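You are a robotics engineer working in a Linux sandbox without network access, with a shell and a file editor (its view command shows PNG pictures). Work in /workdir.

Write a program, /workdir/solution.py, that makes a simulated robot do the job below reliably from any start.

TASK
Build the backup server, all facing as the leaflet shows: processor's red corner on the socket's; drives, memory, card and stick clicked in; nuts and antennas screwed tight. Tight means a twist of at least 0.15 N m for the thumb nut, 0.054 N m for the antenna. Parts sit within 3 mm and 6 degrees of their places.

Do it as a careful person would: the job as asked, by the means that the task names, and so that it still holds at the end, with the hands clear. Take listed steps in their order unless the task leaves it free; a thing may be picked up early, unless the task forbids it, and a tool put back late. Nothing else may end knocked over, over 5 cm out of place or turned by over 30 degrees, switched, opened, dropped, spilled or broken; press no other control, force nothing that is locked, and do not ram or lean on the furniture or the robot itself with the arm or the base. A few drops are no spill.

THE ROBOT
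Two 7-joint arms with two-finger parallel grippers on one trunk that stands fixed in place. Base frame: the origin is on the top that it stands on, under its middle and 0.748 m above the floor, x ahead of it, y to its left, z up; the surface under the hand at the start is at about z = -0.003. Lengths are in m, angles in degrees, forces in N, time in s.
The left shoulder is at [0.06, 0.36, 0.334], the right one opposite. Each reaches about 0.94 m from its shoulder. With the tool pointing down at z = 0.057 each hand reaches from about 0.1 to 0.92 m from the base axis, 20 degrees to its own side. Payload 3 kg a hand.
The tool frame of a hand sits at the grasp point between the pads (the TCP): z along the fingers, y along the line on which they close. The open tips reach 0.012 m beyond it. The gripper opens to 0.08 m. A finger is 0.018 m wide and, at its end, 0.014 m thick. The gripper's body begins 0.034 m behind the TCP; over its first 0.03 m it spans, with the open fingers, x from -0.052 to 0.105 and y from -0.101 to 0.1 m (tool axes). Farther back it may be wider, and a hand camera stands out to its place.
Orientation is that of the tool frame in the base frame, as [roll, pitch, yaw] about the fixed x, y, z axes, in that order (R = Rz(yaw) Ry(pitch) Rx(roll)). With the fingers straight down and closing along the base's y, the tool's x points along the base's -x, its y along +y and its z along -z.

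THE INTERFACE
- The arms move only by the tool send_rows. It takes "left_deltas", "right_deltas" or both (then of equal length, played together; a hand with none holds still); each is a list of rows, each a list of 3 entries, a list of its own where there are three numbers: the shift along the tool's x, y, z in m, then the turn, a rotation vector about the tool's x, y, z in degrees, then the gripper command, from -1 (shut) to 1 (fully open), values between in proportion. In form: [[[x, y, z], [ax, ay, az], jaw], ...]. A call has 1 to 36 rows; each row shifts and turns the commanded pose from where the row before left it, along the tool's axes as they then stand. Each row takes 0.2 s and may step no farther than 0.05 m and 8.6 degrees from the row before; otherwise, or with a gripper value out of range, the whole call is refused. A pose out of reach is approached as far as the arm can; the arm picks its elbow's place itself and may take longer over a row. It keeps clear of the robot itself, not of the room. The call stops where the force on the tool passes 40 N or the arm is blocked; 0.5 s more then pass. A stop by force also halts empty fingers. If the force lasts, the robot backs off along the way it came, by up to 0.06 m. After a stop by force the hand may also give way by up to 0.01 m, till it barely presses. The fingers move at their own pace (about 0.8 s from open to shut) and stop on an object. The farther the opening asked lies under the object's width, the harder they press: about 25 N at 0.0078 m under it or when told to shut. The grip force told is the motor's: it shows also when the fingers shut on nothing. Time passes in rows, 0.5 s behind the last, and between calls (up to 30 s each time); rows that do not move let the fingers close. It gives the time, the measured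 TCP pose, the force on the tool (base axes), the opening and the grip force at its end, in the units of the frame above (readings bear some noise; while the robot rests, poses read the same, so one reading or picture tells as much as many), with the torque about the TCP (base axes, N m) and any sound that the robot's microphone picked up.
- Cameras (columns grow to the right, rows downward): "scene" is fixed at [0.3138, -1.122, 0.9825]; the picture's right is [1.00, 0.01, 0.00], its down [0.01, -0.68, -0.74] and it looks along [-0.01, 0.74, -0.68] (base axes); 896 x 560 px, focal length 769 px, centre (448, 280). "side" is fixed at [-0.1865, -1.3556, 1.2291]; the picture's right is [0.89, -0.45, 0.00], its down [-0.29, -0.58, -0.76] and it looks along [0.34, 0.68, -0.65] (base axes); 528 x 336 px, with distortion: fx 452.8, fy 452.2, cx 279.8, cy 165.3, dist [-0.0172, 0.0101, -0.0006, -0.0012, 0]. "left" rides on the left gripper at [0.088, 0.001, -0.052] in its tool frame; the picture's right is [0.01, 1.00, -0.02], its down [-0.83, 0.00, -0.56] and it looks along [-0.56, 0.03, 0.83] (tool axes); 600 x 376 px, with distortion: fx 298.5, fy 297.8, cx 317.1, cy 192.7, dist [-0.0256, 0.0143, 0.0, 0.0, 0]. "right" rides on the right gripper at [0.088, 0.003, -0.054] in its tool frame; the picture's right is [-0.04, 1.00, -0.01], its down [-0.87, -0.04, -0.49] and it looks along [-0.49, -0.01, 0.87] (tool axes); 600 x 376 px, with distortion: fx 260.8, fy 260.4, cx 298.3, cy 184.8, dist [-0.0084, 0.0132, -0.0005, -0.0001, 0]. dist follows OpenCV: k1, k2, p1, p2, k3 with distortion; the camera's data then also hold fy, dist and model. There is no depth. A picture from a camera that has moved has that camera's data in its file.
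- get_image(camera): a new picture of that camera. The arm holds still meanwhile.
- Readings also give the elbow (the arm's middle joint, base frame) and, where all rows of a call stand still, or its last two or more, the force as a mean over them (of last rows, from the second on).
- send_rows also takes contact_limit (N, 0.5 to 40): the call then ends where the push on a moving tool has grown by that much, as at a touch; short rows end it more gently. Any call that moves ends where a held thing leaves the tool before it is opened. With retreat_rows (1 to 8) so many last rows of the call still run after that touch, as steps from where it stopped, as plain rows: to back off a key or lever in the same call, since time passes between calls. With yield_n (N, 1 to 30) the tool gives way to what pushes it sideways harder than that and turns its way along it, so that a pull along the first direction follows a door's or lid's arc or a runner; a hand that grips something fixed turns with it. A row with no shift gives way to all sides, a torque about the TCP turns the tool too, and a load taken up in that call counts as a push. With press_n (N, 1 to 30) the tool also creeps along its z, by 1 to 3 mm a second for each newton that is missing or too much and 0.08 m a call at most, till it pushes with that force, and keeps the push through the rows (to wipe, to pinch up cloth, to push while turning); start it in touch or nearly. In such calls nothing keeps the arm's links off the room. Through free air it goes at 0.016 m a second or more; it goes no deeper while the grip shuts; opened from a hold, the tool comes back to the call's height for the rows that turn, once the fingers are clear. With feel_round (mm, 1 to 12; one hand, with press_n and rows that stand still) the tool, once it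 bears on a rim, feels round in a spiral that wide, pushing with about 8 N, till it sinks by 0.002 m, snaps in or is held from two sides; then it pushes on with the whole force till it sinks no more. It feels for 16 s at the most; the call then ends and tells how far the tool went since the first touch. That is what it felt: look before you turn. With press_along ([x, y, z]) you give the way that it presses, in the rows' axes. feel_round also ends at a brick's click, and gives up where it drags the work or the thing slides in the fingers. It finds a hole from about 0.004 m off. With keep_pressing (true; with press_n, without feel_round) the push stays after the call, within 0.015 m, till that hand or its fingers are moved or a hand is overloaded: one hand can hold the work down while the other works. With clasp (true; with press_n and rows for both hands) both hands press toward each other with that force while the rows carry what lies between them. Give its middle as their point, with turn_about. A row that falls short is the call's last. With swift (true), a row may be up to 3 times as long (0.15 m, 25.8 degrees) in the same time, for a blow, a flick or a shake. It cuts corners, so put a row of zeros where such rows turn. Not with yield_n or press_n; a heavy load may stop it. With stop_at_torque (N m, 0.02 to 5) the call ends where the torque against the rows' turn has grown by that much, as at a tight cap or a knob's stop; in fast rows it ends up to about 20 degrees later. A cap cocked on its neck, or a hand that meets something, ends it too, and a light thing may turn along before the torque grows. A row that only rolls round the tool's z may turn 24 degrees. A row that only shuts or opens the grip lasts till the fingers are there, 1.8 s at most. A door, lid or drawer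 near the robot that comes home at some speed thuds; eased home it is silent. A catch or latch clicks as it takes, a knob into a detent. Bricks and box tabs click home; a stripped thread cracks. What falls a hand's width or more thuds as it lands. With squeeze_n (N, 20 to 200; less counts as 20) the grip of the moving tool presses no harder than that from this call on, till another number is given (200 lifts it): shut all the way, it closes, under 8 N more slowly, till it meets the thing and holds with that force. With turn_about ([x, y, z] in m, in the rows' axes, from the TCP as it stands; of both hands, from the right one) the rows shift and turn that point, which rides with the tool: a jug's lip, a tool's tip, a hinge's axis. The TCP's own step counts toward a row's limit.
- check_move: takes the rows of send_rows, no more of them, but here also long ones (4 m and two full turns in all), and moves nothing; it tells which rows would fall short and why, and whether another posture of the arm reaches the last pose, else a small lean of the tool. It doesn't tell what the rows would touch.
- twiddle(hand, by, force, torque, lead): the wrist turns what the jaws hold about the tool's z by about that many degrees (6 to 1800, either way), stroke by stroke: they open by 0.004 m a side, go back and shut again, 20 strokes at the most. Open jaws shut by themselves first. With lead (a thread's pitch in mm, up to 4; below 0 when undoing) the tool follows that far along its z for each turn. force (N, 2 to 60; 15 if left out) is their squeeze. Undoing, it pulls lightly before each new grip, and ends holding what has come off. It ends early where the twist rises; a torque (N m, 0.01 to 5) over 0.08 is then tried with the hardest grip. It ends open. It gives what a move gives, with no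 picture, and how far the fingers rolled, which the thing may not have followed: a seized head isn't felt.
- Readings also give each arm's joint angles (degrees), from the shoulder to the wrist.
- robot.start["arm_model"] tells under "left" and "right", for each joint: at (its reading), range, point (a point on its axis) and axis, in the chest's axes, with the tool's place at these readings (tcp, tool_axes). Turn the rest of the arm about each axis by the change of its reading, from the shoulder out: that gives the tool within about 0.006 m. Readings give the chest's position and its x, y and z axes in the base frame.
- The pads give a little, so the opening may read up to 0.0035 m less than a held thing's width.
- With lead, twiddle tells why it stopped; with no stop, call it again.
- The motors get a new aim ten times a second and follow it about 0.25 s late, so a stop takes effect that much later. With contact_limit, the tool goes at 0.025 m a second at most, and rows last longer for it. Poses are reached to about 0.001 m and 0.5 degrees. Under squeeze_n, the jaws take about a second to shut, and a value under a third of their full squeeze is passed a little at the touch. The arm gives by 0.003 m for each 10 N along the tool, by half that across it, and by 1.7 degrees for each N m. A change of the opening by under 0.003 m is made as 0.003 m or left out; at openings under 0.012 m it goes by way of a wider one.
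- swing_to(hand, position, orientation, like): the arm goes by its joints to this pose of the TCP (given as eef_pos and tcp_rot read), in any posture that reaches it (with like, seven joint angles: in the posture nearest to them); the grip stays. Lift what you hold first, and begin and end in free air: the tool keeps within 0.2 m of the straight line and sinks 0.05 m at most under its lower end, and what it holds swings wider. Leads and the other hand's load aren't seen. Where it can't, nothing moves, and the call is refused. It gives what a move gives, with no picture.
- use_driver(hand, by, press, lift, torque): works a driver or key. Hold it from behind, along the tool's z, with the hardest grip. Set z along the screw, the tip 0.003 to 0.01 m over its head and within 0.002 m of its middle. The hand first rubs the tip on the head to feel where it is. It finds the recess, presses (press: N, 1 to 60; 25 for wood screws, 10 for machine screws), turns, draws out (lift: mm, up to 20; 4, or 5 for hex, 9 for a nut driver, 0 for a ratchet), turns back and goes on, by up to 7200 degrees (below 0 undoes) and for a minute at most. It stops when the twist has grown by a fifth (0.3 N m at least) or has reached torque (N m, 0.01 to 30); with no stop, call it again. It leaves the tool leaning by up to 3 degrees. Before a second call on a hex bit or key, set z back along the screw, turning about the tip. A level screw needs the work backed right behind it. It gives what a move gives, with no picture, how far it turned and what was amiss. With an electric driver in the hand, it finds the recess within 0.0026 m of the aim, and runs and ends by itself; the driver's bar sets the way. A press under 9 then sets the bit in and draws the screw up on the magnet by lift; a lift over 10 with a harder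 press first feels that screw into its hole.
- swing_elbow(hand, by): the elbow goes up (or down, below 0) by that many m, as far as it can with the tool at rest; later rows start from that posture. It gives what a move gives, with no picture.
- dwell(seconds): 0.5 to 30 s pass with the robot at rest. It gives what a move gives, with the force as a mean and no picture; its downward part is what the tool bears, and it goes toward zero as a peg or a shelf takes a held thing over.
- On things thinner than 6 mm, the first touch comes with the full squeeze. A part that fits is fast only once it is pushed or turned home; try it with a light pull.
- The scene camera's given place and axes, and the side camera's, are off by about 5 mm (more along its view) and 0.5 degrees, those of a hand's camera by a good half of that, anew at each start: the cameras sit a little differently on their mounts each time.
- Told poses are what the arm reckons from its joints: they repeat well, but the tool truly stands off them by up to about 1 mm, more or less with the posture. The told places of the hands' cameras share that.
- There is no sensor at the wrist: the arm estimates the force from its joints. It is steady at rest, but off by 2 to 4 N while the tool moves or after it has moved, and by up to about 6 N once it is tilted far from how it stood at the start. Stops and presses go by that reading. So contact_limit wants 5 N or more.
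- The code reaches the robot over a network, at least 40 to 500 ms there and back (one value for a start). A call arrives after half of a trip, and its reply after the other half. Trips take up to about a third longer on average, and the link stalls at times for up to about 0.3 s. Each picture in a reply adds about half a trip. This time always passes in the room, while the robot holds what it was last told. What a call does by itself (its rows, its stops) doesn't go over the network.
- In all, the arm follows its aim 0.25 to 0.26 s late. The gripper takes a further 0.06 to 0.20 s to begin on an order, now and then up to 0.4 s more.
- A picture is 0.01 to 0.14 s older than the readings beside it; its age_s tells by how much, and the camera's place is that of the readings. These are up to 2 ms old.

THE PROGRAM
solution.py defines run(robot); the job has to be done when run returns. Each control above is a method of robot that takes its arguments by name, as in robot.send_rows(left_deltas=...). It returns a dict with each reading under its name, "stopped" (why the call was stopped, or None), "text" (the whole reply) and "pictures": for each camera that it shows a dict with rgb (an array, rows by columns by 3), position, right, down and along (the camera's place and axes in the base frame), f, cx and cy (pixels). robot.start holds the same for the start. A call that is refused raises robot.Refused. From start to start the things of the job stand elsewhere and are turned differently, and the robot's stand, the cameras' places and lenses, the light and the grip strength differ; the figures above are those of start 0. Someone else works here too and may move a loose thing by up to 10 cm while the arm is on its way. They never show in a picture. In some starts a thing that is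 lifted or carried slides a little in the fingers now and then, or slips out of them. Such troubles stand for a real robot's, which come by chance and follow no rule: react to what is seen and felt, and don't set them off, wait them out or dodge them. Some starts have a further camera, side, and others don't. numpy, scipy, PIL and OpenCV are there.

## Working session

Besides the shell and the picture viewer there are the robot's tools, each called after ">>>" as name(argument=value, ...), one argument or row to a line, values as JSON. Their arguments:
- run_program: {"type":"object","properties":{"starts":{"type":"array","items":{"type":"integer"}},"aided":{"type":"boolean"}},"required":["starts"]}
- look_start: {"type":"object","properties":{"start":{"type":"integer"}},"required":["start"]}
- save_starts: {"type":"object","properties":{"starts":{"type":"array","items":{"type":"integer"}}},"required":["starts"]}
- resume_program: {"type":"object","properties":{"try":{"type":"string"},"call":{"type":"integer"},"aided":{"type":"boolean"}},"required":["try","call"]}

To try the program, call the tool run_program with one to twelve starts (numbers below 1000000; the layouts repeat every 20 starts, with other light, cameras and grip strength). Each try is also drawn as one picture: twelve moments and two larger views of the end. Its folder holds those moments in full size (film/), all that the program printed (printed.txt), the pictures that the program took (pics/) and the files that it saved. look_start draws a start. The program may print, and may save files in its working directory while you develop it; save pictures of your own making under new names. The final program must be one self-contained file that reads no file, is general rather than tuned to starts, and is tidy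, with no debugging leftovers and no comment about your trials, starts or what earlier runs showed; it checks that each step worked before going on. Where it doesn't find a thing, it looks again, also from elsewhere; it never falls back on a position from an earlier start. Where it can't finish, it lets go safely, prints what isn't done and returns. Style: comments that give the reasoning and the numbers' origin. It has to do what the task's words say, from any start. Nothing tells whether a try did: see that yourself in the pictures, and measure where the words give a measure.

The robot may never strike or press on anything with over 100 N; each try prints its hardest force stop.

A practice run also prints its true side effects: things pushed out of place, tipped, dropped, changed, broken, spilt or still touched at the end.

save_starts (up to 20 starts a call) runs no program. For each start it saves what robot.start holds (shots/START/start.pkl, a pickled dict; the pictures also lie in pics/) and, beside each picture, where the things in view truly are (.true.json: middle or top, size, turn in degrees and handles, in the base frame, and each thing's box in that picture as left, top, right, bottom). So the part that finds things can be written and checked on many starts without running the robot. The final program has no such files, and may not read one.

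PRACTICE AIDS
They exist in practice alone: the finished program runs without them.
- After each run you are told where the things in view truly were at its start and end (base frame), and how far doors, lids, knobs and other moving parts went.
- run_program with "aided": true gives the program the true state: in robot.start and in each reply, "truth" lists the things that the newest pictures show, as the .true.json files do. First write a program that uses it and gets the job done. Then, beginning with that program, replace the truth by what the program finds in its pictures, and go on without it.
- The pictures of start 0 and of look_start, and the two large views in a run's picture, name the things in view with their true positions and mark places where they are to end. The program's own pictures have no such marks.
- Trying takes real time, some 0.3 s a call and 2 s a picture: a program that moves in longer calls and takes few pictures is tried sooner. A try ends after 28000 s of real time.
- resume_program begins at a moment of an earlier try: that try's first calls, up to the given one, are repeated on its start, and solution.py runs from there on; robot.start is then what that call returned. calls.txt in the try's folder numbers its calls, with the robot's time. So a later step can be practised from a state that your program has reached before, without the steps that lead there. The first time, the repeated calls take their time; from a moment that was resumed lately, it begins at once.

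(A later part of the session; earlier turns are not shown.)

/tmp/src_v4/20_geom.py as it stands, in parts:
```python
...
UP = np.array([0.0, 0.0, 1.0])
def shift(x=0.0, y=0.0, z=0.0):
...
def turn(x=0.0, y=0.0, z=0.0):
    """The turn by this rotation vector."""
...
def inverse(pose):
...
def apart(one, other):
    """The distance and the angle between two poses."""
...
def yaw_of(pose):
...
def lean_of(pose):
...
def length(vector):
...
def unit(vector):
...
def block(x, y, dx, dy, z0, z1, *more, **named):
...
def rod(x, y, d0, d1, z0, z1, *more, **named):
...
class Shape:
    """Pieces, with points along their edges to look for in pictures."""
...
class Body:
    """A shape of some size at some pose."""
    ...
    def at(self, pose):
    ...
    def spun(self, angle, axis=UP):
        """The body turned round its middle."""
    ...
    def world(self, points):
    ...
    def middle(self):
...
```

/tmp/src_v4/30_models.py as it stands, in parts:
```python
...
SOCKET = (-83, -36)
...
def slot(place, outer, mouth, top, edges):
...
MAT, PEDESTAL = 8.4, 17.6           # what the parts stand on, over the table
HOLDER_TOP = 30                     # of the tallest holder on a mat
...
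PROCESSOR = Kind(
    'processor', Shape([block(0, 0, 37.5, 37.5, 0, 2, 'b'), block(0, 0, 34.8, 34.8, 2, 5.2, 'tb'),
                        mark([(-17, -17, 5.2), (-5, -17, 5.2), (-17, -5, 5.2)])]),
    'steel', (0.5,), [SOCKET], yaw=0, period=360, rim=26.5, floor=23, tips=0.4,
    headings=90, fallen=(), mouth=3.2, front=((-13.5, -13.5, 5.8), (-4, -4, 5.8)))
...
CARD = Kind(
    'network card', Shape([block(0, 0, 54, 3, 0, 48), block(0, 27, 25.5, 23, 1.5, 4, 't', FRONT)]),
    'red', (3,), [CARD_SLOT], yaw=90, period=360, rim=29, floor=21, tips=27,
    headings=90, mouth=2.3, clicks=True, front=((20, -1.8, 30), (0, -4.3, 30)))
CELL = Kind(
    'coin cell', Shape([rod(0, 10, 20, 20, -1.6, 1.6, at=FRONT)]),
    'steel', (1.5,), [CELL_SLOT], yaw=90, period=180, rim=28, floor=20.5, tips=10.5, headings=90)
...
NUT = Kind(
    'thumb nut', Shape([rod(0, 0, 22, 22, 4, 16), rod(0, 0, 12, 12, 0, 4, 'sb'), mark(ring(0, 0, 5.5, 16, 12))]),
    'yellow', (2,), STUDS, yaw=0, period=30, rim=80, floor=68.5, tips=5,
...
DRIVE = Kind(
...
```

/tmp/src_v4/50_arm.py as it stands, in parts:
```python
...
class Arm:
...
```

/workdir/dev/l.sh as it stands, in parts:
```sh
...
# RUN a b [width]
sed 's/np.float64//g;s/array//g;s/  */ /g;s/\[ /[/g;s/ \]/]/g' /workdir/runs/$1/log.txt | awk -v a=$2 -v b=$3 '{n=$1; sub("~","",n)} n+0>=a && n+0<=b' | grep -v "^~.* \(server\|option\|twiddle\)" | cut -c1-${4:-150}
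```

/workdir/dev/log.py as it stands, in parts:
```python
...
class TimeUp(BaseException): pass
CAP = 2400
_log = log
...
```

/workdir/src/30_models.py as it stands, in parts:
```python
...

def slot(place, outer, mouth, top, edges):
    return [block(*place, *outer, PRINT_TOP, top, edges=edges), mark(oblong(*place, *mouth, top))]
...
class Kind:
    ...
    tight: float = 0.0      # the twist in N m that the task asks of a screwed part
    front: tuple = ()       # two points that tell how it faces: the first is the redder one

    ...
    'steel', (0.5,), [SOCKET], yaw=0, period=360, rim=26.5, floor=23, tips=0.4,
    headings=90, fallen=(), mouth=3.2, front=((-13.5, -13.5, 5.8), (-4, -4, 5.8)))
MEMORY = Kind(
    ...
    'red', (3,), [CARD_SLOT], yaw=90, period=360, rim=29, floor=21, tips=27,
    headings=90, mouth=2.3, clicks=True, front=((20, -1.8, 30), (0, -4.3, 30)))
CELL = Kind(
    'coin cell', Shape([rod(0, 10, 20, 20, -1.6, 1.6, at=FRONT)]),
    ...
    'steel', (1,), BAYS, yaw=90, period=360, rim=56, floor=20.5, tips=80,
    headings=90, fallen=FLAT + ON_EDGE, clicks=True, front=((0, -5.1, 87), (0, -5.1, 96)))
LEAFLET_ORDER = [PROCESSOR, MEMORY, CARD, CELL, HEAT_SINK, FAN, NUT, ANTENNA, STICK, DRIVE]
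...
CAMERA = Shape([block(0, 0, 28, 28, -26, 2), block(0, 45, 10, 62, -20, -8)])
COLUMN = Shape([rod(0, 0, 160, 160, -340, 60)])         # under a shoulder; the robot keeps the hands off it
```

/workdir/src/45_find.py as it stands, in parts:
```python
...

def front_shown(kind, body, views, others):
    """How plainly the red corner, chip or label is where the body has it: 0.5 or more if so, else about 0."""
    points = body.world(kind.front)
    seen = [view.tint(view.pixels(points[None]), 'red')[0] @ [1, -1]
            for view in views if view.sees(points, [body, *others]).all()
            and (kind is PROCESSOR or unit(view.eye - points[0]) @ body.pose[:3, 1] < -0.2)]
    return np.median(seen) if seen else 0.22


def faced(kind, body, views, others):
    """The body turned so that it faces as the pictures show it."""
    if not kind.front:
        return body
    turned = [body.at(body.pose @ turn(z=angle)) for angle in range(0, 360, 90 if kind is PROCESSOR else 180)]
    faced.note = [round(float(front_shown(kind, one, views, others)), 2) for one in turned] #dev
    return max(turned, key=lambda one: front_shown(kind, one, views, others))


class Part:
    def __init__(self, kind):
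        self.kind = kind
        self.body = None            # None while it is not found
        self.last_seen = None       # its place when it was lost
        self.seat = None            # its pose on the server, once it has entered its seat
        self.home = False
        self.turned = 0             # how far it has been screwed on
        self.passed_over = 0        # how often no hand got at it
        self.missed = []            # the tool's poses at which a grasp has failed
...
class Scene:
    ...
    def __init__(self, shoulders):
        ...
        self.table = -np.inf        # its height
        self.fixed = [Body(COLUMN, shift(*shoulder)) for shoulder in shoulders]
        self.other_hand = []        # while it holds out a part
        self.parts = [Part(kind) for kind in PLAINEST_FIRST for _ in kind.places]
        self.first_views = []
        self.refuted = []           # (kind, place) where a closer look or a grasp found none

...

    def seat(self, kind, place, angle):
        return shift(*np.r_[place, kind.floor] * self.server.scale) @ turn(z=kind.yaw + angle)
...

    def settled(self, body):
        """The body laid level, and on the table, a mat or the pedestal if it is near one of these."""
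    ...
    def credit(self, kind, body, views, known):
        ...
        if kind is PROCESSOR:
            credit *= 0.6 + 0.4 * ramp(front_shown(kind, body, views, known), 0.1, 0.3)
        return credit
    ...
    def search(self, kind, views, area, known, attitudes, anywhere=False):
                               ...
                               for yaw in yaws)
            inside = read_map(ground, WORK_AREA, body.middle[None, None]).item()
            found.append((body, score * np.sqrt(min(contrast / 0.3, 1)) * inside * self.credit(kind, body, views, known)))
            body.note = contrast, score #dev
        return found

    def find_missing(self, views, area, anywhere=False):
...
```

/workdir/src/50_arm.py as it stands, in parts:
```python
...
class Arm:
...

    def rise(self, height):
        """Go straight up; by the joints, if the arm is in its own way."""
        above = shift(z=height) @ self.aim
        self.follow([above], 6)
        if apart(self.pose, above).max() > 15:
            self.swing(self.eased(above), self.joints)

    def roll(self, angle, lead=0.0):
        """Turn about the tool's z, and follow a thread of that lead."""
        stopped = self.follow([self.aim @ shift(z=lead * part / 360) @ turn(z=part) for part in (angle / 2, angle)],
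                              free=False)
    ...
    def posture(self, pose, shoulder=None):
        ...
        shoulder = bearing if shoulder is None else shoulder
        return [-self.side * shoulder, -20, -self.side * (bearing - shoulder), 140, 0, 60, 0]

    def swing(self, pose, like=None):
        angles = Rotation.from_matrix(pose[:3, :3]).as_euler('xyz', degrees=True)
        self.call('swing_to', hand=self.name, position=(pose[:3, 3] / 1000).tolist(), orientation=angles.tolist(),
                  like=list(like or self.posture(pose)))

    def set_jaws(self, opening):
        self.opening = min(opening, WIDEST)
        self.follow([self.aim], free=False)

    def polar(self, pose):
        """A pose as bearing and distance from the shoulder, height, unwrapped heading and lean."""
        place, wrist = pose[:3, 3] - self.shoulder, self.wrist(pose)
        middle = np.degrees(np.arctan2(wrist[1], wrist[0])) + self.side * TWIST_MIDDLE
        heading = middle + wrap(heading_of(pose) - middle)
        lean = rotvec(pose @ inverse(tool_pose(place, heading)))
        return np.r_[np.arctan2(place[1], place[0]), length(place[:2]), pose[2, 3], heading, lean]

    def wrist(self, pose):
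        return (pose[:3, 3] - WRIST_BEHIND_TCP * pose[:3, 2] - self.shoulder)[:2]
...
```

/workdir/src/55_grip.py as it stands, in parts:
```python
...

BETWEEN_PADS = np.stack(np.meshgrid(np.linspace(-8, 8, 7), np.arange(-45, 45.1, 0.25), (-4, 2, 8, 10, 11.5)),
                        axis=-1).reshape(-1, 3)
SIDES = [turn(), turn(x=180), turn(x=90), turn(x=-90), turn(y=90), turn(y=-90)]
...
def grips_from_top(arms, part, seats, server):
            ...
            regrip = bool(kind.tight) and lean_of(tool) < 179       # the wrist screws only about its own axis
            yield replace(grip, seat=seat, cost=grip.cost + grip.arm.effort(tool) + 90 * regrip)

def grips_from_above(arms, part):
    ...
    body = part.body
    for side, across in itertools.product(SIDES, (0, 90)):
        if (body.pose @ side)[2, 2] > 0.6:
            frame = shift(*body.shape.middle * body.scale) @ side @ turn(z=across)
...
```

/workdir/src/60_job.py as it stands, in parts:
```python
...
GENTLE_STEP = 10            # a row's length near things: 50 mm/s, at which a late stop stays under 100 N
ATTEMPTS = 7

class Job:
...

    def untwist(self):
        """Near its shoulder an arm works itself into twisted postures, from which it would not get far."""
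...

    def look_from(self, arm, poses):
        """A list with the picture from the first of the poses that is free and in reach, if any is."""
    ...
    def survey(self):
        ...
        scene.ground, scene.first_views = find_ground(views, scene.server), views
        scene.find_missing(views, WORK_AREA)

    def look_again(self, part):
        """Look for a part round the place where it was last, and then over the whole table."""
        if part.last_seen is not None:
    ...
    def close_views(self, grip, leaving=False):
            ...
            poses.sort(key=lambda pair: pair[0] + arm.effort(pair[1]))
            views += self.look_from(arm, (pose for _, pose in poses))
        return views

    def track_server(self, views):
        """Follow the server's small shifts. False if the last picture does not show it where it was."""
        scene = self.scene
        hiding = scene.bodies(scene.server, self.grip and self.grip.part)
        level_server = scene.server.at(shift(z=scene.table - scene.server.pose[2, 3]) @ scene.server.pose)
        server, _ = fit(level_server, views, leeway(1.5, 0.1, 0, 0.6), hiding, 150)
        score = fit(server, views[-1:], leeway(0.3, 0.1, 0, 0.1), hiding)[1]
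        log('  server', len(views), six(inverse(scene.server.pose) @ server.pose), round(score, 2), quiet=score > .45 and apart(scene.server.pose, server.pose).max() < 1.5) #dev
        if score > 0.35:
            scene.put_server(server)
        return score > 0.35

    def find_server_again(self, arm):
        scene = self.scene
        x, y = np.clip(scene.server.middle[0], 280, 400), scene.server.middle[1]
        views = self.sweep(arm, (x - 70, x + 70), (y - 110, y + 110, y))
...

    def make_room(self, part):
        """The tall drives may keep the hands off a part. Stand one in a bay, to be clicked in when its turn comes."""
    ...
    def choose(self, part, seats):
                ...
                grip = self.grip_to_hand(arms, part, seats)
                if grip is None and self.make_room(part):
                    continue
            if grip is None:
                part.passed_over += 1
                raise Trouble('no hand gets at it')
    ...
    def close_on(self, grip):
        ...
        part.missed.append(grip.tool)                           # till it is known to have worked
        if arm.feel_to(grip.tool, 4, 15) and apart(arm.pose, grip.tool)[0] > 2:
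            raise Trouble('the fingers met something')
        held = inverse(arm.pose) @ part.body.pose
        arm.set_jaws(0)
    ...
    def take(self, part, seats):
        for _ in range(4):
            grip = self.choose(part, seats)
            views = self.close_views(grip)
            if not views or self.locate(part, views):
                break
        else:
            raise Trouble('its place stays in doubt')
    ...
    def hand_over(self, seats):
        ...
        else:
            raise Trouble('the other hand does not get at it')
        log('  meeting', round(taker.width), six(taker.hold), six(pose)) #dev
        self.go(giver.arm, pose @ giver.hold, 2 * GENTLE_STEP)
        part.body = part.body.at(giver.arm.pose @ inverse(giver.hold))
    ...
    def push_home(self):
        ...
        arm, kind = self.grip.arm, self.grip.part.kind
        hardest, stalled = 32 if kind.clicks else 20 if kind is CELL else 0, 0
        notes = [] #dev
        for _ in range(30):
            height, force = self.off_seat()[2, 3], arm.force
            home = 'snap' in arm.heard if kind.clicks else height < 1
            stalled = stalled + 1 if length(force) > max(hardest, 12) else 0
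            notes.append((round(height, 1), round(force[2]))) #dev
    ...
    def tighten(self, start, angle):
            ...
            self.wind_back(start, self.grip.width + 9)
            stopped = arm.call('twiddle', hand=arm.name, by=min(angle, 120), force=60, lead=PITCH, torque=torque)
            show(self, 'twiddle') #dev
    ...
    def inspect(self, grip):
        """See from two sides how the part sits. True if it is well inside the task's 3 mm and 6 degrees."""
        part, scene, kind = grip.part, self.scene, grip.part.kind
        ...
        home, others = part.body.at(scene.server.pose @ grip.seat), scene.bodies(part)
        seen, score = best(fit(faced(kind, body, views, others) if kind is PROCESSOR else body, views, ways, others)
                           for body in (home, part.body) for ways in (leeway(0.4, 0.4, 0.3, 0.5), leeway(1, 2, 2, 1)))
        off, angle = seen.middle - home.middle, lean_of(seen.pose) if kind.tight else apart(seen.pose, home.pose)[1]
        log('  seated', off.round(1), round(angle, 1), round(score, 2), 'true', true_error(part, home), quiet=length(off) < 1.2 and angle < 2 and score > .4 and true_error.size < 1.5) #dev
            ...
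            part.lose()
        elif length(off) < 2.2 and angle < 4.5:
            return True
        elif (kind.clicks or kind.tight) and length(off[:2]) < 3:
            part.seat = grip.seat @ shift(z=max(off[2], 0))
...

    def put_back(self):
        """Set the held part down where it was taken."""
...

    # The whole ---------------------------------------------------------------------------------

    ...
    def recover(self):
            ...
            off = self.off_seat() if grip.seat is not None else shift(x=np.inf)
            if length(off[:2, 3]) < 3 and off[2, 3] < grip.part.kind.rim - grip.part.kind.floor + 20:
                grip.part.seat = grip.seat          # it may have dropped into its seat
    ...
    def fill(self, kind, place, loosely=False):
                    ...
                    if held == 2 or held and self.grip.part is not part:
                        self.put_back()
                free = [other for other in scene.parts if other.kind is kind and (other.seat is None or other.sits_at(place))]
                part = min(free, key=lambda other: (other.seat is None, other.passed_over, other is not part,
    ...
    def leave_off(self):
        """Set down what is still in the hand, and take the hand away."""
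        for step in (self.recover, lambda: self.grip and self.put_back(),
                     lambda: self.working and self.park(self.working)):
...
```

>>> resume_program(
  try="027_start68",
  call=222,
)

```text
start 68: the program ran to its end; ended at 398 s after 21 calls; force stops 0; side effects: none; picture: runs/032_start68/film.png
truly, at the start (base frame, m): backup server middle [0.305, -0.149, 0.039], turned 178.0 degrees; coin cell middle [0.237, 0.131, 0.016], turned -14.0 degrees; processor middle [0.288, 0.094, 0.017], turned -5.0 degrees; heat sink middle [0.363, 0.229, 0.02], turned -92.0 degrees; cooling fan middle [0.457, 0.226, 0.011], turned -92.0 degrees; hard drive middle [0.253, -0.388, 0.057], turned 1.0 degrees; hard drive middle [0.289, -0.394, 0.057], turned 0.0 degrees; hard drive middle [0.357, -0.385, 0.057], turned 1.0 degrees; hard drive middle [0.409, -0.384, 0.057], turned 1.0 degrees; memory module middle [0.209, 0.238, 0.022], turned 73.0 degrees; memory module middle [0.28, 0.237, 0.022], turned -92.0 degrees; network card middle [0.27, -0.514, 0.03], turned -172.0 degrees; boot stick middle [0.326, -0.499, 0.032], turned 96.0 degrees; thumb nut middle [0.345, 0.107, 0.014], turned -53.0 degrees; antenna middle [0.485, -0.419, 0.057], turned -2.0 degrees; thumb nut middle [0.449, 0.066, 0.014], turned -34.0 degrees
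truly, at the end (base frame, m): backup server middle [0.304, -0.149, 0.039], turned 178.0 degrees; coin cell middle [0.237, 0.131, 0.016], turned -14.0 degrees; processor middle [0.392, -0.114, 0.024], turned 177.0 degrees; heat sink middle [0.363, 0.229, 0.02], turned -92.0 degrees; cooling fan middle [0.457, 0.226, 0.011], turned -92.0 degrees; hard drive middle [0.28, -0.347, 0.057], turned -7.0 degrees; hard drive middle [0.321, -0.359, 0.057], turned -7.0 degrees; hard drive middle [0.384, -0.359, 0.057], turned -7.0 degrees; hard drive middle [0.436, -0.365, 0.057], turned -7.0 degrees; memory module middle [0.389, -0.208, 0.036], turned -2.0 degrees; memory module middle [0.39, -0.177, 0.036], turned 178.0 degrees; network card middle [0.26, -0.468, 0.018], turned -7.0 degrees; boot stick middle [0.339, -0.433, 0.015], turned 62.0 degrees; thumb nut middle [0.345, 0.107, 0.014], turned -53.0 degrees; antenna middle [0.506, -0.41, 0.057], turned -11.0 degrees; thumb nut middle [0.448, 0.065, 0.014], turned -34.0 degrees
```

```bash
cd /workdir && grep -v STOP runs/032_start68/log.txt | cut -c1-300
```

```text
1 start 269 -515 130 lean 18 | -159 41 104 167 -43 55 -108 
2 up 269 -515 230 lean 18 | -159 68 116 161 -42 85 -98 
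3 elbow 269 -515 230 lean 18 | -164 61 119 162 -37 80 -103 
4 natural 269 -515 230 lean 18 | 24 -75 -67 161 -47 90 -93 
5    nat 16 None
6 like 1 45 269 -514 230 lean 18 | 12 -55 -56 163 -33 76 -107 
7     16 None
8  elbow 269 -514 230 lean 18 | -24 -36 -17 165 -3 66 -134 
9  natural 269 -515 230 lean 18 | 25 -75 -67 160 -47 90 -93 
10 like 1 -45 269 -515 230 lean 18 | 24 -75 -67 161 -47 90 -93 
11     16 None
12  elbow 269 -514 230 lean 18 | -40 -34 -0 165 7 66 -143 
13  natural 269 -515 230 lean 18 | 25 -75 -67 160 -47 90 -93 
14 like -1 45 268 -515 230 lean 18 | -152 84 111 160 -51 97 -88 
15     16 row 4 (row 4: the arm would meet the robot's body; short by 0.037 m and 0.0 degrees; another posture of the arm reaches the last pose)
16  elbow 269 -514 230 lean 18 | -163 61 119 162 -38 80 -103 
17  natural 269 -515 230 lean 18 | 25 -75 -67 160 -46 90 -93 
18 like -1 -45 269 -515 230 lean 18 | -7 -41 -36 165 -15 68 -124 
19     16 None
20  elbow 269 -515 230 lean 18 | -37 -34 -4 165 5 66 -141 
21  natural 269 -515 230 lean 18 | 24 -75 -67 161 -47 90 -93 
```

```bash
cd /workdir
cat > dev/where.py <<'E'
exec(open('/workdir/dev/lib.py').read())
# RUN name a b : crops round the true place of a thing
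run='/workdir/runs/'+sys.argv[1]; a,b=int(sys.argv[3]),int(sys.argv[4])
views,mounts,T=load(run,cal=True,only=range(a,b+1)); ims=[]
ts=[t for v in views for t in v.truth if sys.argv[2] in t['name']]; t=ts[-1]; print({k:t[k] for k in ('centre','yaw','tilt')})
P=np.array(t['centre'])*1e3
for v in views:
    if v.sees(P[None])[0]:
        im=cv2.resize((255*(v.rgb[:,:,::-1]/255)**.6).astype(np.uint8),None,fx=2.5,fy=2.5,interpolation=cv2.INTER_CUBIC)
        ims.append(cv2.getRectSubPix(im,(300,300),tuple(v.pixels(P)*2.5))[::-1,::-1])
sheet('a',ims[:4],4)
E
python3 dev/where.py 027_start79 cell 333 353
```

```text
{'centre': [0.264, -0.12, 0.026], 'yaw': -69.0, 'tilt': 73}
```

View /workdir/v/a.png

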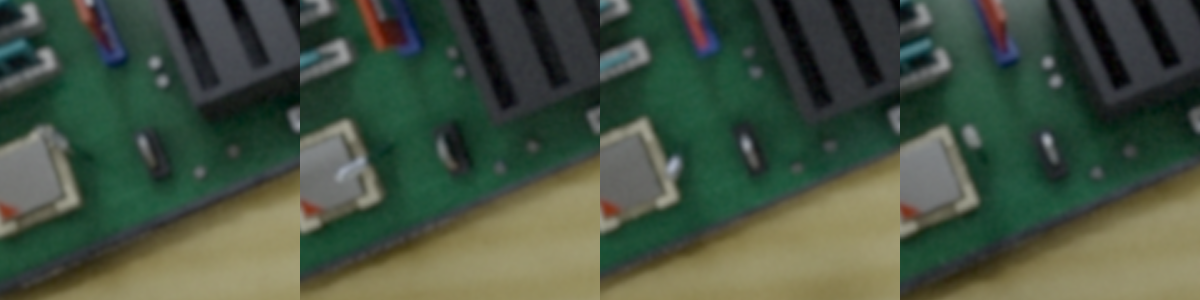

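```bash
cd /workdir && sed -n '95,209p' src/20_geom.py; cat dev/ed.py; cat dev/t_face.py | head -40
```

```text
        for i in range(count):
            j = (i + 1) % count
            side = self.normal if self.lower is None else self.sides[i]
            if 't' in self.edges:
                yield self.upper[i], self.upper[j], self.normal, side, True
            if self.lower is not None and 'b' in self.edges:
                yield self.lower[i], self.lower[j], -self.normal, side, True
            if self.lower is not None and 's' in self.edges:
                yield self.lower[i], self.upper[i], self.sides[i - 1], side, not self.round

    def frame(self):
        """Points at most 6 mm apart on all edges: two convex pieces cannot meet between them."""
        lower, upper = (loop[::3 if self.round else 1] for loop in (self.lower, self.upper))
        ends = zip(np.vstack([lower, upper, lower]), np.vstack([np.roll(lower, 1, 0), np.roll(upper, 1, 0), upper]))
        return np.vstack([np.linspace(a, b, int(length(b - a) / 6) + 1, endpoint=False) for a, b in ends])

    def planes(self):
        """Rows (n, d) with n . x < d inside; a third of a round piece's sides is enough for that."""
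        pick = slice(None, None, 3 if self.round else 1)
        normals = np.vstack([self.normal, -self.normal, self.sides[pick]])
        points = np.vstack([self.upper[0], self.lower[0], self.lower[pick]])
        return np.c_[normals, (normals * points).sum(1)]


def block(x, y, dx, dy, z0, z1, *more, **named):
    return Piece(oblong(x, y, dx, dy, z0), oblong(x, y, dx, dy, z1), *more, **named)


def rod(x, y, d0, d1, z0, z1, *more, **named):
    return Piece(ring(x, y, d0, z0), ring(x, y, d1, z1), *more, **named)


def mark(loop, *more, **named):
    return Piece(None, loop, *more, **named)


class Shape:
    """Pieces, with points along their edges to look for in pictures."""

    def __init__(self, pieces, spacing=2.0):
        self.pieces = pieces
        rows = []
        for a, b, one, other, crease in (line for piece in pieces for line in piece.lines()):
            count = max(1, round(length(b - a) / spacing))
            for part in (np.arange(count) + 1) / (count + 1):
                rows.append(np.r_[a + (b - a) * part, unit(b - a), one, other, crease, length(b - a) / count])
        rows = np.array(rows).reshape(-1, 14)
        self.points, self.along, self.one, self.other = (rows[:, i:i + 3] for i in (0, 3, 6, 9))
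        self.crease, self.share = rows[:, 12] > 0, rows[:, 13]
        planes = [piece.planes() for piece in pieces if piece.lower is not None]
        self.planes = np.vstack(planes)
        self.first = np.cumsum([0] + [len(p) for p in planes[:-1]])
        self.corners = np.vstack([loop for p in pieces if p.lower is not None for loop in (p.lower, p.upper)])
        self.frame = np.vstack([piece.frame() for piece in pieces if piece.lower is not None])
        self.low, self.high = self.corners.min(0), self.corners.max(0)
        self.middle, self.radius = (self.low + self.high) / 2, length(self.high - self.low) / 2

    def distance(self, points):
        """How far each point is outside; beside an edge it is somewhat farther than that."""
        outside = points @ self.planes[:, :3].T - self.planes[:, 3]
        return np.maximum.reduceat(outside, self.first, axis=-1).min(-1)

    def hides(self, points, eye):
        """Whether a piece lies between each point and the eye (all in the shape's frame)."""
        outside = points @ self.planes[:, :3].T - self.planes[:, 3]
        closing = outside - (self.planes[:, :3] @ eye - self.planes[:, 3])
        crossing = outside / np.where(np.abs(closing) < 1e-9, 1e-9, closing)
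        enters = np.maximum.reduceat(np.where(closing > -1e-9, crossing, 0), self.first, axis=1)
        leaves = np.minimum.reduceat(np.where(closing > -1e-9, 1, crossing), self.first, axis=1)
        return (np.maximum(enters, 0) < np.minimum(leaves, 1)).any(1)


class Body:
    """A shape of some size at some pose."""

    def __init__(self, shape, pose, scale=1.0):
        self.shape, self.pose, self.scale = shape, pose, scale

    def at(self, pose):
        return Body(self.shape, pose, self.scale)

    def spun(self, angle, axis=UP):
        """The body turned round its middle."""
        return self.at(nudged(self.pose, np.r_[0, 0, 0, angle * axis], self.middle))

    def world(self, points):
        return apply(self.pose, np.asarray(points, float) * self.scale)

    def local(self, points):
        return apply(inverse(self.pose), points) / self.scale

    @property
    def middle(self):
        return self.world(self.shape.middle)

    @property
    def corners(self):
        return self.world(self.shape.corners)

    @property
    def bottom(self):
        return self.corners[:, 2].min()

    def hides(self, points, eye):
        return self.shape.hides(self.local(points), self.local(eye))

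    def distance(self, points):
        return self.shape.distance(self.local(points)) * self.scale

    def gap(self, other):
        """The free room between two bodies; beyond 30 mm only roughly."""
        rough = length(self.middle - other.middle) - self.shape.radius * self.scale - other.shape.radius * other.scale
        if rough > 30:
            return rough
        return min(a.distance(b.world(b.shape.frame)).min() for a, b in ((self, other), (other, self)))
def sub(f, a, b, n=1):
    f = '/workdir/' + (f if '/' in f else 'src/' + [x for x in __import__('os').listdir('/workdir/src') if x.startswith(f)][0])
    s = open(f).read(); assert s.count(a) >= 1, (f, a); assert n == 0 or s.count(a) == 1, ('many', a); open(f, 'w').write(s.replace(a, b))
def between(f, a, b, new):
    f = '/workdir/src/' + [x for x in __import__('os').listdir('/workdir/src') if x.startswith(f)][0]
    s = open(f).read(); i = s.index(a); j = s.index(b, i) if b else len(s); open(f, 'w').write(s[:i] + new + s[j:])
exec(open('/workdir/dev/lib.py').read())
P={DRIVE:([(x,-5.1,z) for x in(-22,0,22) for z in(55,80,87)],[(x,0,100.3) for x in(-25,0,25)]),
   CARD:([(x,-1.8,z) for x in(-20,20) for z in(24,34,43)],[(x,-4.3,z) for x in(-7,7) for z in(24,33)])}
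def one(run):
    views,mounts,T=load(run,cal=True); B=load.server; out=[]; s=run.split('start')[1]
    if not any(m.white is not None and np.ptp(m.white)>0 for m in mounts.values()): balance(B,views[:26])
    for v in views:
        parts=true_parts(v.truth or [],B.scale)
        for k,b in parts:
            if k in P and b.middle[2]<70 and length((b.middle-B.middle)[:2])>150:
                for flip in (0,180):
                    bb=b.at(b.pose@turn(z=flip)); c=unit(v.eye-bb.middle)@bb.pose[:3,1]
                    oth=[o for _,o in parts if o is not b]+[bb]
                    ts=[v.tint(v.pixels(p[None]),'red')[0,v.sees(p,oth)] for p in map(bb.world,P[k])]
                    if c<-0.1 and min(map(len,ts))>1: out.append((s,k.name,flip,np.median(ts[0]),np.median(ts[1]),-c*280/length(v.eye-b.middle)))
    return out
R=sum(pmap(one,sorted(glob.glob('/workdir/runs/02[07]_*'))),[]); pickle.dump(R,open('/workdir/v/face.pk','wb'))
for nm in('hard drive','network card'):
 for w in (0,.5,1):
  for lo,hi in((0,.25),(.25,.5),(.5,99)):
    if nm[0]=='h' or w==1: print(nm[0],w,lo,*[(len(x),np.percentile(x,[0,5,50,95,100]).round(2)) for f in(0,180) for x in [[r[3]-w*r[4] for r in R if r[1]==nm and r[2]==f and lo<=r[5]<hi]] if x])
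```

```bash
cd /workdir && cat > /tmp/p1.py <<'E'
exec(open('/workdir/dev/ed.py').read())
sub('dev/log.py','CAP = 2400','CAP = 3300')
# models
sub('30',"    front: tuple = ()       # two points that tell how it faces: the first is the redder one","    front: tuple = ()       # two sets of points that tell how it faces: the first is the redder one")
sub('30',"front=((-13.5, -13.5, 5.8), (-4, -4, 5.8)))","front=([(-13.5, -13.5, 5.8)], [(-4, -4, 5.8)]))")
sub('30',"    headings=90, mouth=2.3, clicks=True, front=((20, -1.8, 30), (0, -4.3, 30)))","    headings=90, mouth=2.3, clicks=True,\n    front=(lattice((-20, 20), -1.8, (24, 34, 43)), lattice((-7, 7), -4.3, (24, 33))))")
sub('30',"clicks=True, front=((0, -5.1, 87), (0, -5.1, 96)))","clicks=True,\n    front=(lattice((-22, 0, 22), -5.1, (55, 80, 87)), lattice((-25, 0, 25), 0, 100.3)))")
sub('30',"def slot(place","def lattice(xs, ys, zs):\n    return np.stack(np.meshgrid(xs, ys, zs), axis=-1).reshape(-1, 3)\n\n\ndef slot(place")
sub('55',"""np.stack(np.meshgrid(np.linspace(-8, 8, 7), np.arange(-45, 45.1, 0.25), (-4, 2, 8, 10, 11.5)),
                        axis=-1).reshape(-1, 3)""","lattice(np.linspace(-8, 8, 7), np.arange(-45, 45.1, 0.25), (-4, 2, 8, 10, 11.5))")
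sub('30',"COLUMN = Shape([rod(0, 0, 160, 160, -340, 60)])         # under a shoulder; the robot keeps the hands off it",
"""COLUMN = Shape([rod(0, 0, 160, 160, -340, 60)])         # under a shoulder; the robot keeps the hands off it
# The trunk's foot, plate and pole, with the 8 mm at which the arms begin to swerve.
TRUNK = Shape([rod(0, 0, 126, 126, 0, 90), block(-12, 0, 200, 66, 80, 118),
               block(0, 0, 50, 50, 0, 500, at=shift(z=100) @ turn(y=-14))])""")
sub('45',"self.fixed = [Body(COLUMN, shift(*shoulder)) for shoulder in shoulders]","self.fixed = [Body(TRUNK, np.eye(4))] + [Body(COLUMN, shift(*shoulder)) for shoulder in shoulders]")
# facing
between('45','def front_shown','class Part:','''def front_shown(kind, body, views, others):
    """The pictures' votes on whether the red corner, chip or label is where the body has it: above 0 if so.

    A near picture from straight ahead gives some 0.3 either way, one from aside or afar less.
    """
    normal, halfway = (UP, 0.25) if kind is PROCESSOR else (-body.pose[:3, 1], 0.6)
    votes = 0.0
    for view in views:
        weight = min(280 * unit(view.eye - body.middle) @ normal / length(view.eye - body.middle), 1)
        if weight > 0.15:
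            red, plain = (view.tint(view.pixels(spots[None]), 'red')[0, view.sees(spots, [body, *others])]
                          for spots in map(body.world, kind.front))
            if len(red) and len(plain):
                votes += weight * np.clip(np.median(red) - np.median(plain) - halfway, -0.4, 0.4)
    return votes


def faced(kind, body, views, others):
    """The body turned so that it faces as the pictures show it."""
    if not kind.front:
        return body
    turned = [body.at(body.pose @ turn(z=angle)) for angle in range(0, 360, 90 if kind is PROCESSOR else 180)]
    faced.note = [round(float(front_shown(kind, one, views, others)), 2) for one in turned] #dev
    return max(turned, key=lambda one: front_shown(kind, one, views, others))


''')
sub('45',"ramp(front_shown(kind, body, views, known), 0.1, 0.3)","ramp(front_shown(kind, body, views, known), -0.3, 0.1)")
# arm
sub('50',"        return [-self.side * shoulder, -20, -self.side * (bearing - shoulder), 140, 0, 60, 0]",
"        return [-self.side * shoulder, -20, -self.side * (bearing - shoulder), 140, 0, 60,\n                float(TWIST_MIDDLE + self.side * self.twist(pose))]")
between('50','    def swing(self','    def set_jaws','''    def swing(self, pose, like=None):
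        """Go there by the joints. False, with nothing moved, if the robot finds no way."""
        angles = Rotation.from_matrix(pose[:3, :3]).as_euler('xyz', degrees=True)
        try:
            self.call('swing_to', hand=self.name, position=(pose[:3, 3] / 1000).tolist(), orientation=angles.tolist(),
                      like=list(like or self.posture(pose)))
        except Trouble:
            log('  NO SWING', np.round(self.joints)) #dev
            return False
        return True

    def unfold_wrist(self):
        """With the hand folded close to the forearm, twiddle jerks by some mm; a lower elbow opens the wrist."""
        if self.joints[5] < 20:
            self.call('swing_elbow', hand=self.name, by=-0.035)
            log('  elbow', np.round(self.joints), quiet=True) #dev

''')
between('50','    def rise(self','    def roll','''    def rise(self, height):
        """Go straight up; leaning outwards and at last by the joints, if the arm is in its own way."""
        above = shift(z=height) @ self.aim
        for pose in (above, self.eased(above)):
            self.follow([pose], 6)
            if apart(self.pose, pose).max() < 15:
                return
        self.swing(pose, self.joints)

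''')
sub('55',"            yield replace(grip, seat=seat, cost=grip.cost + grip.arm.effort(tool) + 90 * regrip)",
"            folded = bool(kind.tight) * max(420 - length(grip.arm.wrist(tool)), 0)\n            yield replace(grip, seat=seat, cost=grip.cost + grip.arm.effort(tool) + 90 * regrip + 0.2 * folded)")
# job
between('60','    def untwist(self','    def look_from','''    def untwist(self, onwards=None):
        """Swing into the plain posture, and on to over a further pose, high enough for the 50 mm that a swing may sink.

        Led by rows towards its shoulder or away from it, an arm twists, and from there it does not get far.
        """
        arm, twisted = self.working, abs(self.working.joints[2]) > 50 or abs(self.working.joints[4]) > 70
        for more in (50, 120, 190) if twisted or onwards is not None else ():
            height = self.clear_height(arm, arm.aim, self.grip) + more
            here, there = (arm.eased(shift(z=max(height - pose[2, 3], 0)) @ pose)
                           for pose in (arm.aim, arm.aim if onwards is None else onwards))
            if all(self.scene.room(self.moving(arm, pose, self.grip), self.grip and self.grip.part) > 40
                   for pose in arm.route(here, there)[::-2]):
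                before = np.round(arm.joints) #dev
                arm.follow(self.way(arm, arm.aim, here, self.grip), 3 * GENTLE_STEP)
                for pose in [here] * twisted + [there] * (onwards is not None):
                    arm.swing(pose)
                log('  untwist', more, before, np.round(arm.joints), quiet=abs(arm.joints[2]) < 50) #dev
                return

''')
sub('60',"""            views += self.look_from(arm, (pose for _, pose in poses))
        return views
""","""            views += self.look_from(arm, (pose for _, pose in poses))
        return self.broadside_views(grip, views) + views

    def broadside_views(self, grip, views):
        \"\"\"A further picture of a plate's face, if those given do not tell its front from its back.\"\"\"
        arm, kind, body, others = grip.arm, grip.part.kind, grip.part.body, self.scene.bodies(grip.part)
        if kind not in (CARD, DRIVE) or lean_of(body.pose) > 20 or self.scene.other_hand or abs(
                front_shown(kind, body, views, others) - front_shown(kind, body.spun(180), views, others)) > 0.2:
            return []
        log('  broadside', quiet=True) #dev
        poses = [arm.viewpoint(body.world(kind.front[0]).mean(0), distance, yaw_of(body.pose) + side + aside, slant)
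                 for distance in (190, 260) for side in (90, -90) for aside in (0, 30, -30) for slant in (35, 45)]
        return self.look_from(arm, sorted(poses, key=arm.effort))
""")
between('60','    def track_server','    def find_server_again','''    def track_server(self, views):
        """Follow the server's small shifts. False if the last picture does not show it where it was."""
        scene, held = self.scene, self.grip and self.grip.part
        before, fits = scene.server.at(shift(z=scene.table - scene.server.pose[2, 3]) @ scene.server.pose), []
        for doubt in (0.3, 1.5):
            scene.put_server(before)
            scene.put_server(fit(before, views, leeway(doubt, 0.1, 0, 0.4 * doubt), scene.bodies(before, held), 150)[0])
            leap = length(scene.server.corners - before.corners).max() > 2      # less likely than a false fit
            fits.append((scene.server, scene.support(views[-1], held) - 0.08 * leap))
        server, score = best(fits)
        log('  server', len(views), six(inverse(before.pose) @ server.pose), [round(f[1], 2) for f in fits], quiet=score > .42 and apart(before.pose, server.pose).max() < 1.5) #dev
        scene.put_server(server if score > 0.35 else before)
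        return score > 0.35

''')
sub('45','    def settled(self, body):','''    def support(self, view, held):
        """The share of the outlines of the server and the parts in it that the picture bears out."""
        bodies = [self.server] + [part.body for part in self.parts if part.home]
        edges = [edges for body in bodies for edges in edges_of(body, [view], self.bodies(body, held), 3)]
        return best_step(edges, leeway(0.3, 0.1), 3, 10)[1] if edges else 0.0

    def settled(self, body):''')
sub('60',"""        if arm.feel_to(grip.tool, 4, 15) and apart(arm.pose, grip.tool)[0] > 2:
            raise Trouble('the fingers met something')
""","""        touched = arm.feel_to(grip.tool, 4, 15)
        if apart(arm.pose, grip.tool)[0] > 2.5:
            raise Trouble('the fingers met something' if touched else 'the hand fell short')
""")
sub('60',"""            grip = self.choose(part, seats)
            views = self.close_views(grip)
""","""            grip = self.choose(part, seats)
            if length(grip.arm.wrist(grip.tool)) < NEAREST + 20:
                self.untwist(grip.tool)
            views = self.close_views(grip)
""")
sub('60',"""            stopped = arm.call('twiddle'""","""            arm.unfold_wrist()
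            stopped = arm.call('twiddle'""")
sub('60',"        hardest, stalled = 32 if kind.clicks else 20 if kind is CELL else 0, 0\n","        hardest, stalled, snapped = 32 if kind.clicks else 20 if kind is CELL else 0, 0, 0\n")
sub('60',"            home = 'snap' in arm.heard if kind.clicks else height < 1\n","            snapped += 'snap' in arm.heard                      # it takes up to 2 mm before the part is down\n            home = snapped > 2 or height < 0.8 and (snapped > 0 or not kind.clicks)\n")
sub('60',"""        seen, score = best(fit(faced(kind, body, views, others) if kind is PROCESSOR else body, views, ways, others)
                           for body in (home, part.body) for ways in (leeway(0.4, 0.4, 0.3, 0.5), leeway(1, 2, 2, 1)))
""","""        starts = [body if 'snap' in grip.arm.heard else faced(kind, body, views, others) for body in (home, part.body)]
        close, loose = (best(fit(body, views, ways, others) for body in starts)
                        for ways in (leeway(0.4, 0.4, 0.3, 0.5), leeway(1, 2, 2, 1)))
        seen, score = loose if loose[1] > close[1] + 0.08 else close      # a loose fit always finds a little more
""")
sub('60',"""        elif length(off) < 2.2 and angle < 4.5:
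            return True
        elif (kind.clicks or kind.tight) and length(off[:2]) < 3:""","""        elif length(off) < 2.5 and angle < (6 if kind.clicks else 4.5):     # a plate leans by its slot's play
            return True
        elif (kind.clicks or kind.tight) and length(off[:2]) < 3 and angle < 20:""")
sub('60',"True if it is well inside the task's","True if it is inside the task's")
sub('60',"            if length(off[:2, 3]) < 3 and off[2, 3] < grip.part.kind.rim - grip.part.kind.floor + 20:","            if length(off[:2, 3]) < 6:")
sub('60',"ATTEMPTS = 7","ATTEMPTS = 12")
E
python3 /tmp/p1.py && bash dev/build.sh rec.py log.py && cat > /tmp/t.py <<'E'
exec(open('/workdir/dev/scenes.py').read())
job=make(12); sc=job.scene
cpu=[p for p in sc.parts if p.kind is PROCESSOR][0]
print(six(sc.server.pose),sc.server.scale)
rel=inverse(shift(325.4,98.8,-.9)@turn(z=18.3))@shift(272,80.1,29.4)@turn(z=44.6); print(six(rel))
cpu.body=cpu.body.at(sc.server.pose@rel)
seats=[sc.seat(PROCESSOR,SOCKET,0)]
for g in grips_from_top(job.arms[:1],cpu,seats,sc.server):
    if lean_of(g.tool)>179 or abs(lean_of(g.tool)-150)<1: print(round(g.cost),round(g.width),round(heading_of(g.tool)),round(lean_of(g.tool)),[round(sc.room([h],cpu),1) for h in g.hand(cpu.body.pose,g.width+6)],fits_at_seat(g,sc))
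E
python3 /tmp/t.py | sed 's/np.float64//g' | head -14
```

```text
[325.2  99.5  -0.6  -0.    0.   18.3] 1.0336465337159395
[-56.6  -1.   30.3   0.    0.   26.3]
47 38 45 150 [(5.9), (49.1), (0.7), (-2.6)] False
11 38 45 180 [(-6.0), (12.5), (0.7), (-4.5)] False
64 38 45 150 [(-3.8), (3.8), (0.7), (-4.8)] False
199 38 135 150 [(1.9), (50.2), (4.2), (4.5)] False
48 38 135 180 [(-6.0), (33.6), (3.3), (1.8)] False
80 38 135 150 [(-10.8), (3.8), (2.9), (4.6)] False
45 38 -135 150 [(-8.2), (51.8), (-4.8), (0.7)] False
9 38 -135 180 [(-6.0), (21.6), (-4.5), (0.7)] False
46 38 -135 150 [(5.9), (-8.4), (-2.6), (0.7)] False
47 38 -45 150 [(-10.8), (48.3), (4.6), (2.9)] False
9 38 -45 180 [(-6.0), (47.9), (1.8), (3.3)] False
150 38 -45 150 [(1.9), (3.8), (4.5), (4.2)] False
```

```bash
cd /workdir && cat > /tmp/p2.py <<'E'
exec(open('/workdir/dev/ed.py').read())
sub('45',"        self.first_views = []\n","        self.first_views, self.first_found = [], []\n")
sub('45','    def seat(self, kind, place, angle):','''    def open_place(self, shoulder):
        """The place in easy reach that is farthest from all things, and from the holders by the parts' first places."""
        grid = level(WORK_AREA, self.table + 15)[::5, ::5]
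        rooms = [cv2.distanceTransform(np.uint8(self.ground > 0), cv2.DIST_L2, 3)[::5, ::5] * MAP_STEP,
                 200 - abs(length((grid - shoulder)[..., :2]) - 500),
                 *(body.distance(grid) for body in self.bodies()), *(body.distance(grid) - 15 for body in self.first_found)]
        return grid.reshape(-1, 3)[np.min(rooms, axis=0).argmax(), :2]

    def seat(self, kind, place, angle):''')
sub('45',"""            inside = read_map(ground, WORK_AREA, body.middle[None, None]).item()
""","""            inside = read_map(ground, WORK_AREA, body.middle[None, None]).item()
            gap = min(body.gap(other) for other in known)
            if anywhere and (gap < -2.5 or gap > 4 and body.bottom > self.table + HOLDER_TOP):
                continue                                            # it would be in another thing, or in the air
""")
sub('60',"        scene.find_missing(views, WORK_AREA)\n\n    def look_again","        scene.find_missing(views, WORK_AREA)\n        scene.first_found = [part.body for part in scene.parts if part.body]\n\n    def look_again")
sub('55',"""    for side, across in itertools.product(SIDES, (0, 90)):
""","""    round_one = part.kind is (NUT if abs(body.pose[2, 2]) > 0.7 else CELL)     # as seen from above
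    for side, across in itertools.product(SIDES, range(0, 180, 30 if round_one else 90)):
""")
sub('60',"    def make_room(self, part):",'''    def grip_to_table(self, arms, part):
        """The easiest grip of all: the part can be set down in the open, and taken anew there."""
        grips = itertools.islice(with_room(grips_from_above(arms, part), self.scene), 30)
        return next(filter(self.in_reach, grips), None)

    def make_room(self, part):''')
sub('60',"""                if grip is None and self.make_room(part):
                    continue
""","""                if grip is None and self.make_room(part):
                    continue
                grip = grip or self.grip_to_table(arms, part)
""")
sub('60',"""        else:
            raise Trouble('the other hand does not get at it')
""","""        else:
            self.park(other)
            self.put_down(self.open_pose())
            raise Trouble('no hand gets it to its seat')
""")
between('60','    def put_back(self):','    # The whole','''    def open_pose(self):
        """A pose in which the held part lies level in the open, and for which the hand has room."""
        scene, grip, arm = self.scene, self.grip, self.grip.arm
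        body = scene.settled(grip.part.body.at(self.taken_from))
        body = body.at(shift(*scene.open_place(arm.shoulder) - body.middle[:2], scene.table - body.bottom) @ body.pose)
        log('  open place', body.middle.round()) #dev
        return min((body.spun(angle).pose for angle in range(0, 360, 30)), key=lambda pose: arm.effort(pose @ grip.hold)
                   - 10 * scene.room(self.moving(arm, shift(z=MAT) @ pose @ grip.hold, grip), grip.part))

    def put_down(self, pose):
        """Set the held part down in that pose, or on whatever is there."""
        arm, tool = self.grip.arm, pose @ self.grip.hold
        self.go(arm, shift(z=HOLDER_TOP + 5) @ tool, 2 * GENTLE_STEP)
        arm.feel_to(shift(z=-2) @ tool, 2, 10)
        self.let_go()

''')
sub('60',"                        self.put_back()\n","                        self.put_down(self.taken_from)\n")
sub('60',"lambda: self.grip and self.put_back(),","lambda: self.grip and self.put_down(self.taken_from),")
E
python3 /tmp/p2.py && bash dev/build.sh rec.py log.py; cat dev/ent.py | head -20; cat dev/rec.py; python3 - <<'E'
import pickle
f=open('/workdir/runs/027_start65/rec.pk','rb')
r=pickle.load(f)[2]
print(r['truth'][0], r['truth'][3])
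E
ls runs/027_start65; tail -3 runs/027_start65/printed.txt | cut -c1-300
```

```text
import sys,re,collections
d=collections.defaultdict(list)
for run in sys.argv[1:]:
    k=None
    for l in open(run+'/log.txt'):
        m=re.match(r'~?\d+ == ([a-z ]+) ',l)
        if m: k=m[1]
        m=re.match(r'~?\d+ +entered (\d+) (.*)',l)
        if m:
            hs=[x.split()[-1] for x in re.findall(r'\[([^\]]*)\]',m[2])]
            d[k].append(hs[-1]+('(%s:%s)'%(m[1],','.join(hs[:-1])) if len(hs)>1 else ''))
for k,v in d.items(): print(k,*v)

import pickle as _pk, time as _time
class Recorder:
    def __init__(self, robot):
        self._r = robot; self.Refused = robot.Refused; self.start = robot.start; self._f = open('rec.pk', 'wb'); self.n = 0; self.t = 0; self.truth = robot.start.get('truth')
        self._save('start', {}, robot.start)
    def _save(self, name, kw, rep):
        if isinstance(rep, dict): rep = {**rep, 'pictures': {c: {k: v for k, v in p.items() if k != 'rgb'} for c, p in rep.get('pictures', {}).items()}}
        _pk.dump((name, kw, rep), self._f); self._f.flush()
    def __getattr__(self, name):
        def f(**kw):
            try: rep = getattr(self._r, name)(**kw)
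            except self._r.Refused as e:
                self._save(name, kw, 'REFUSED ' + str(e)); raise
            self._save(name, kw, rep); self.n += 1; self.t = rep.get('time', self.t)
            if rep.get('truth'): self.truth = rep['truth']
            return rep
        return f
{'name': 'backup server', 'centre': [0.335, -0.009, 0.028], 'size': [0.261, 0.162, 0.075], 'yaw': 175.0, 'tilt': 0, 'foot_top_z': [-0.01, 0.066]} {'name': 'cooling fan', 'centre': [0.468, 0.265, 0.003], 'size': [0.082, 0.047, 0.011], 'yaw': -97.0, 'tilt': 0, 'foot_top_z': [-0.002, 0.009]}
cal.pk
calls.txt
film
film.png
log.txt
pics
printed.txt
rec.pk
solution.py
The server is built.
```

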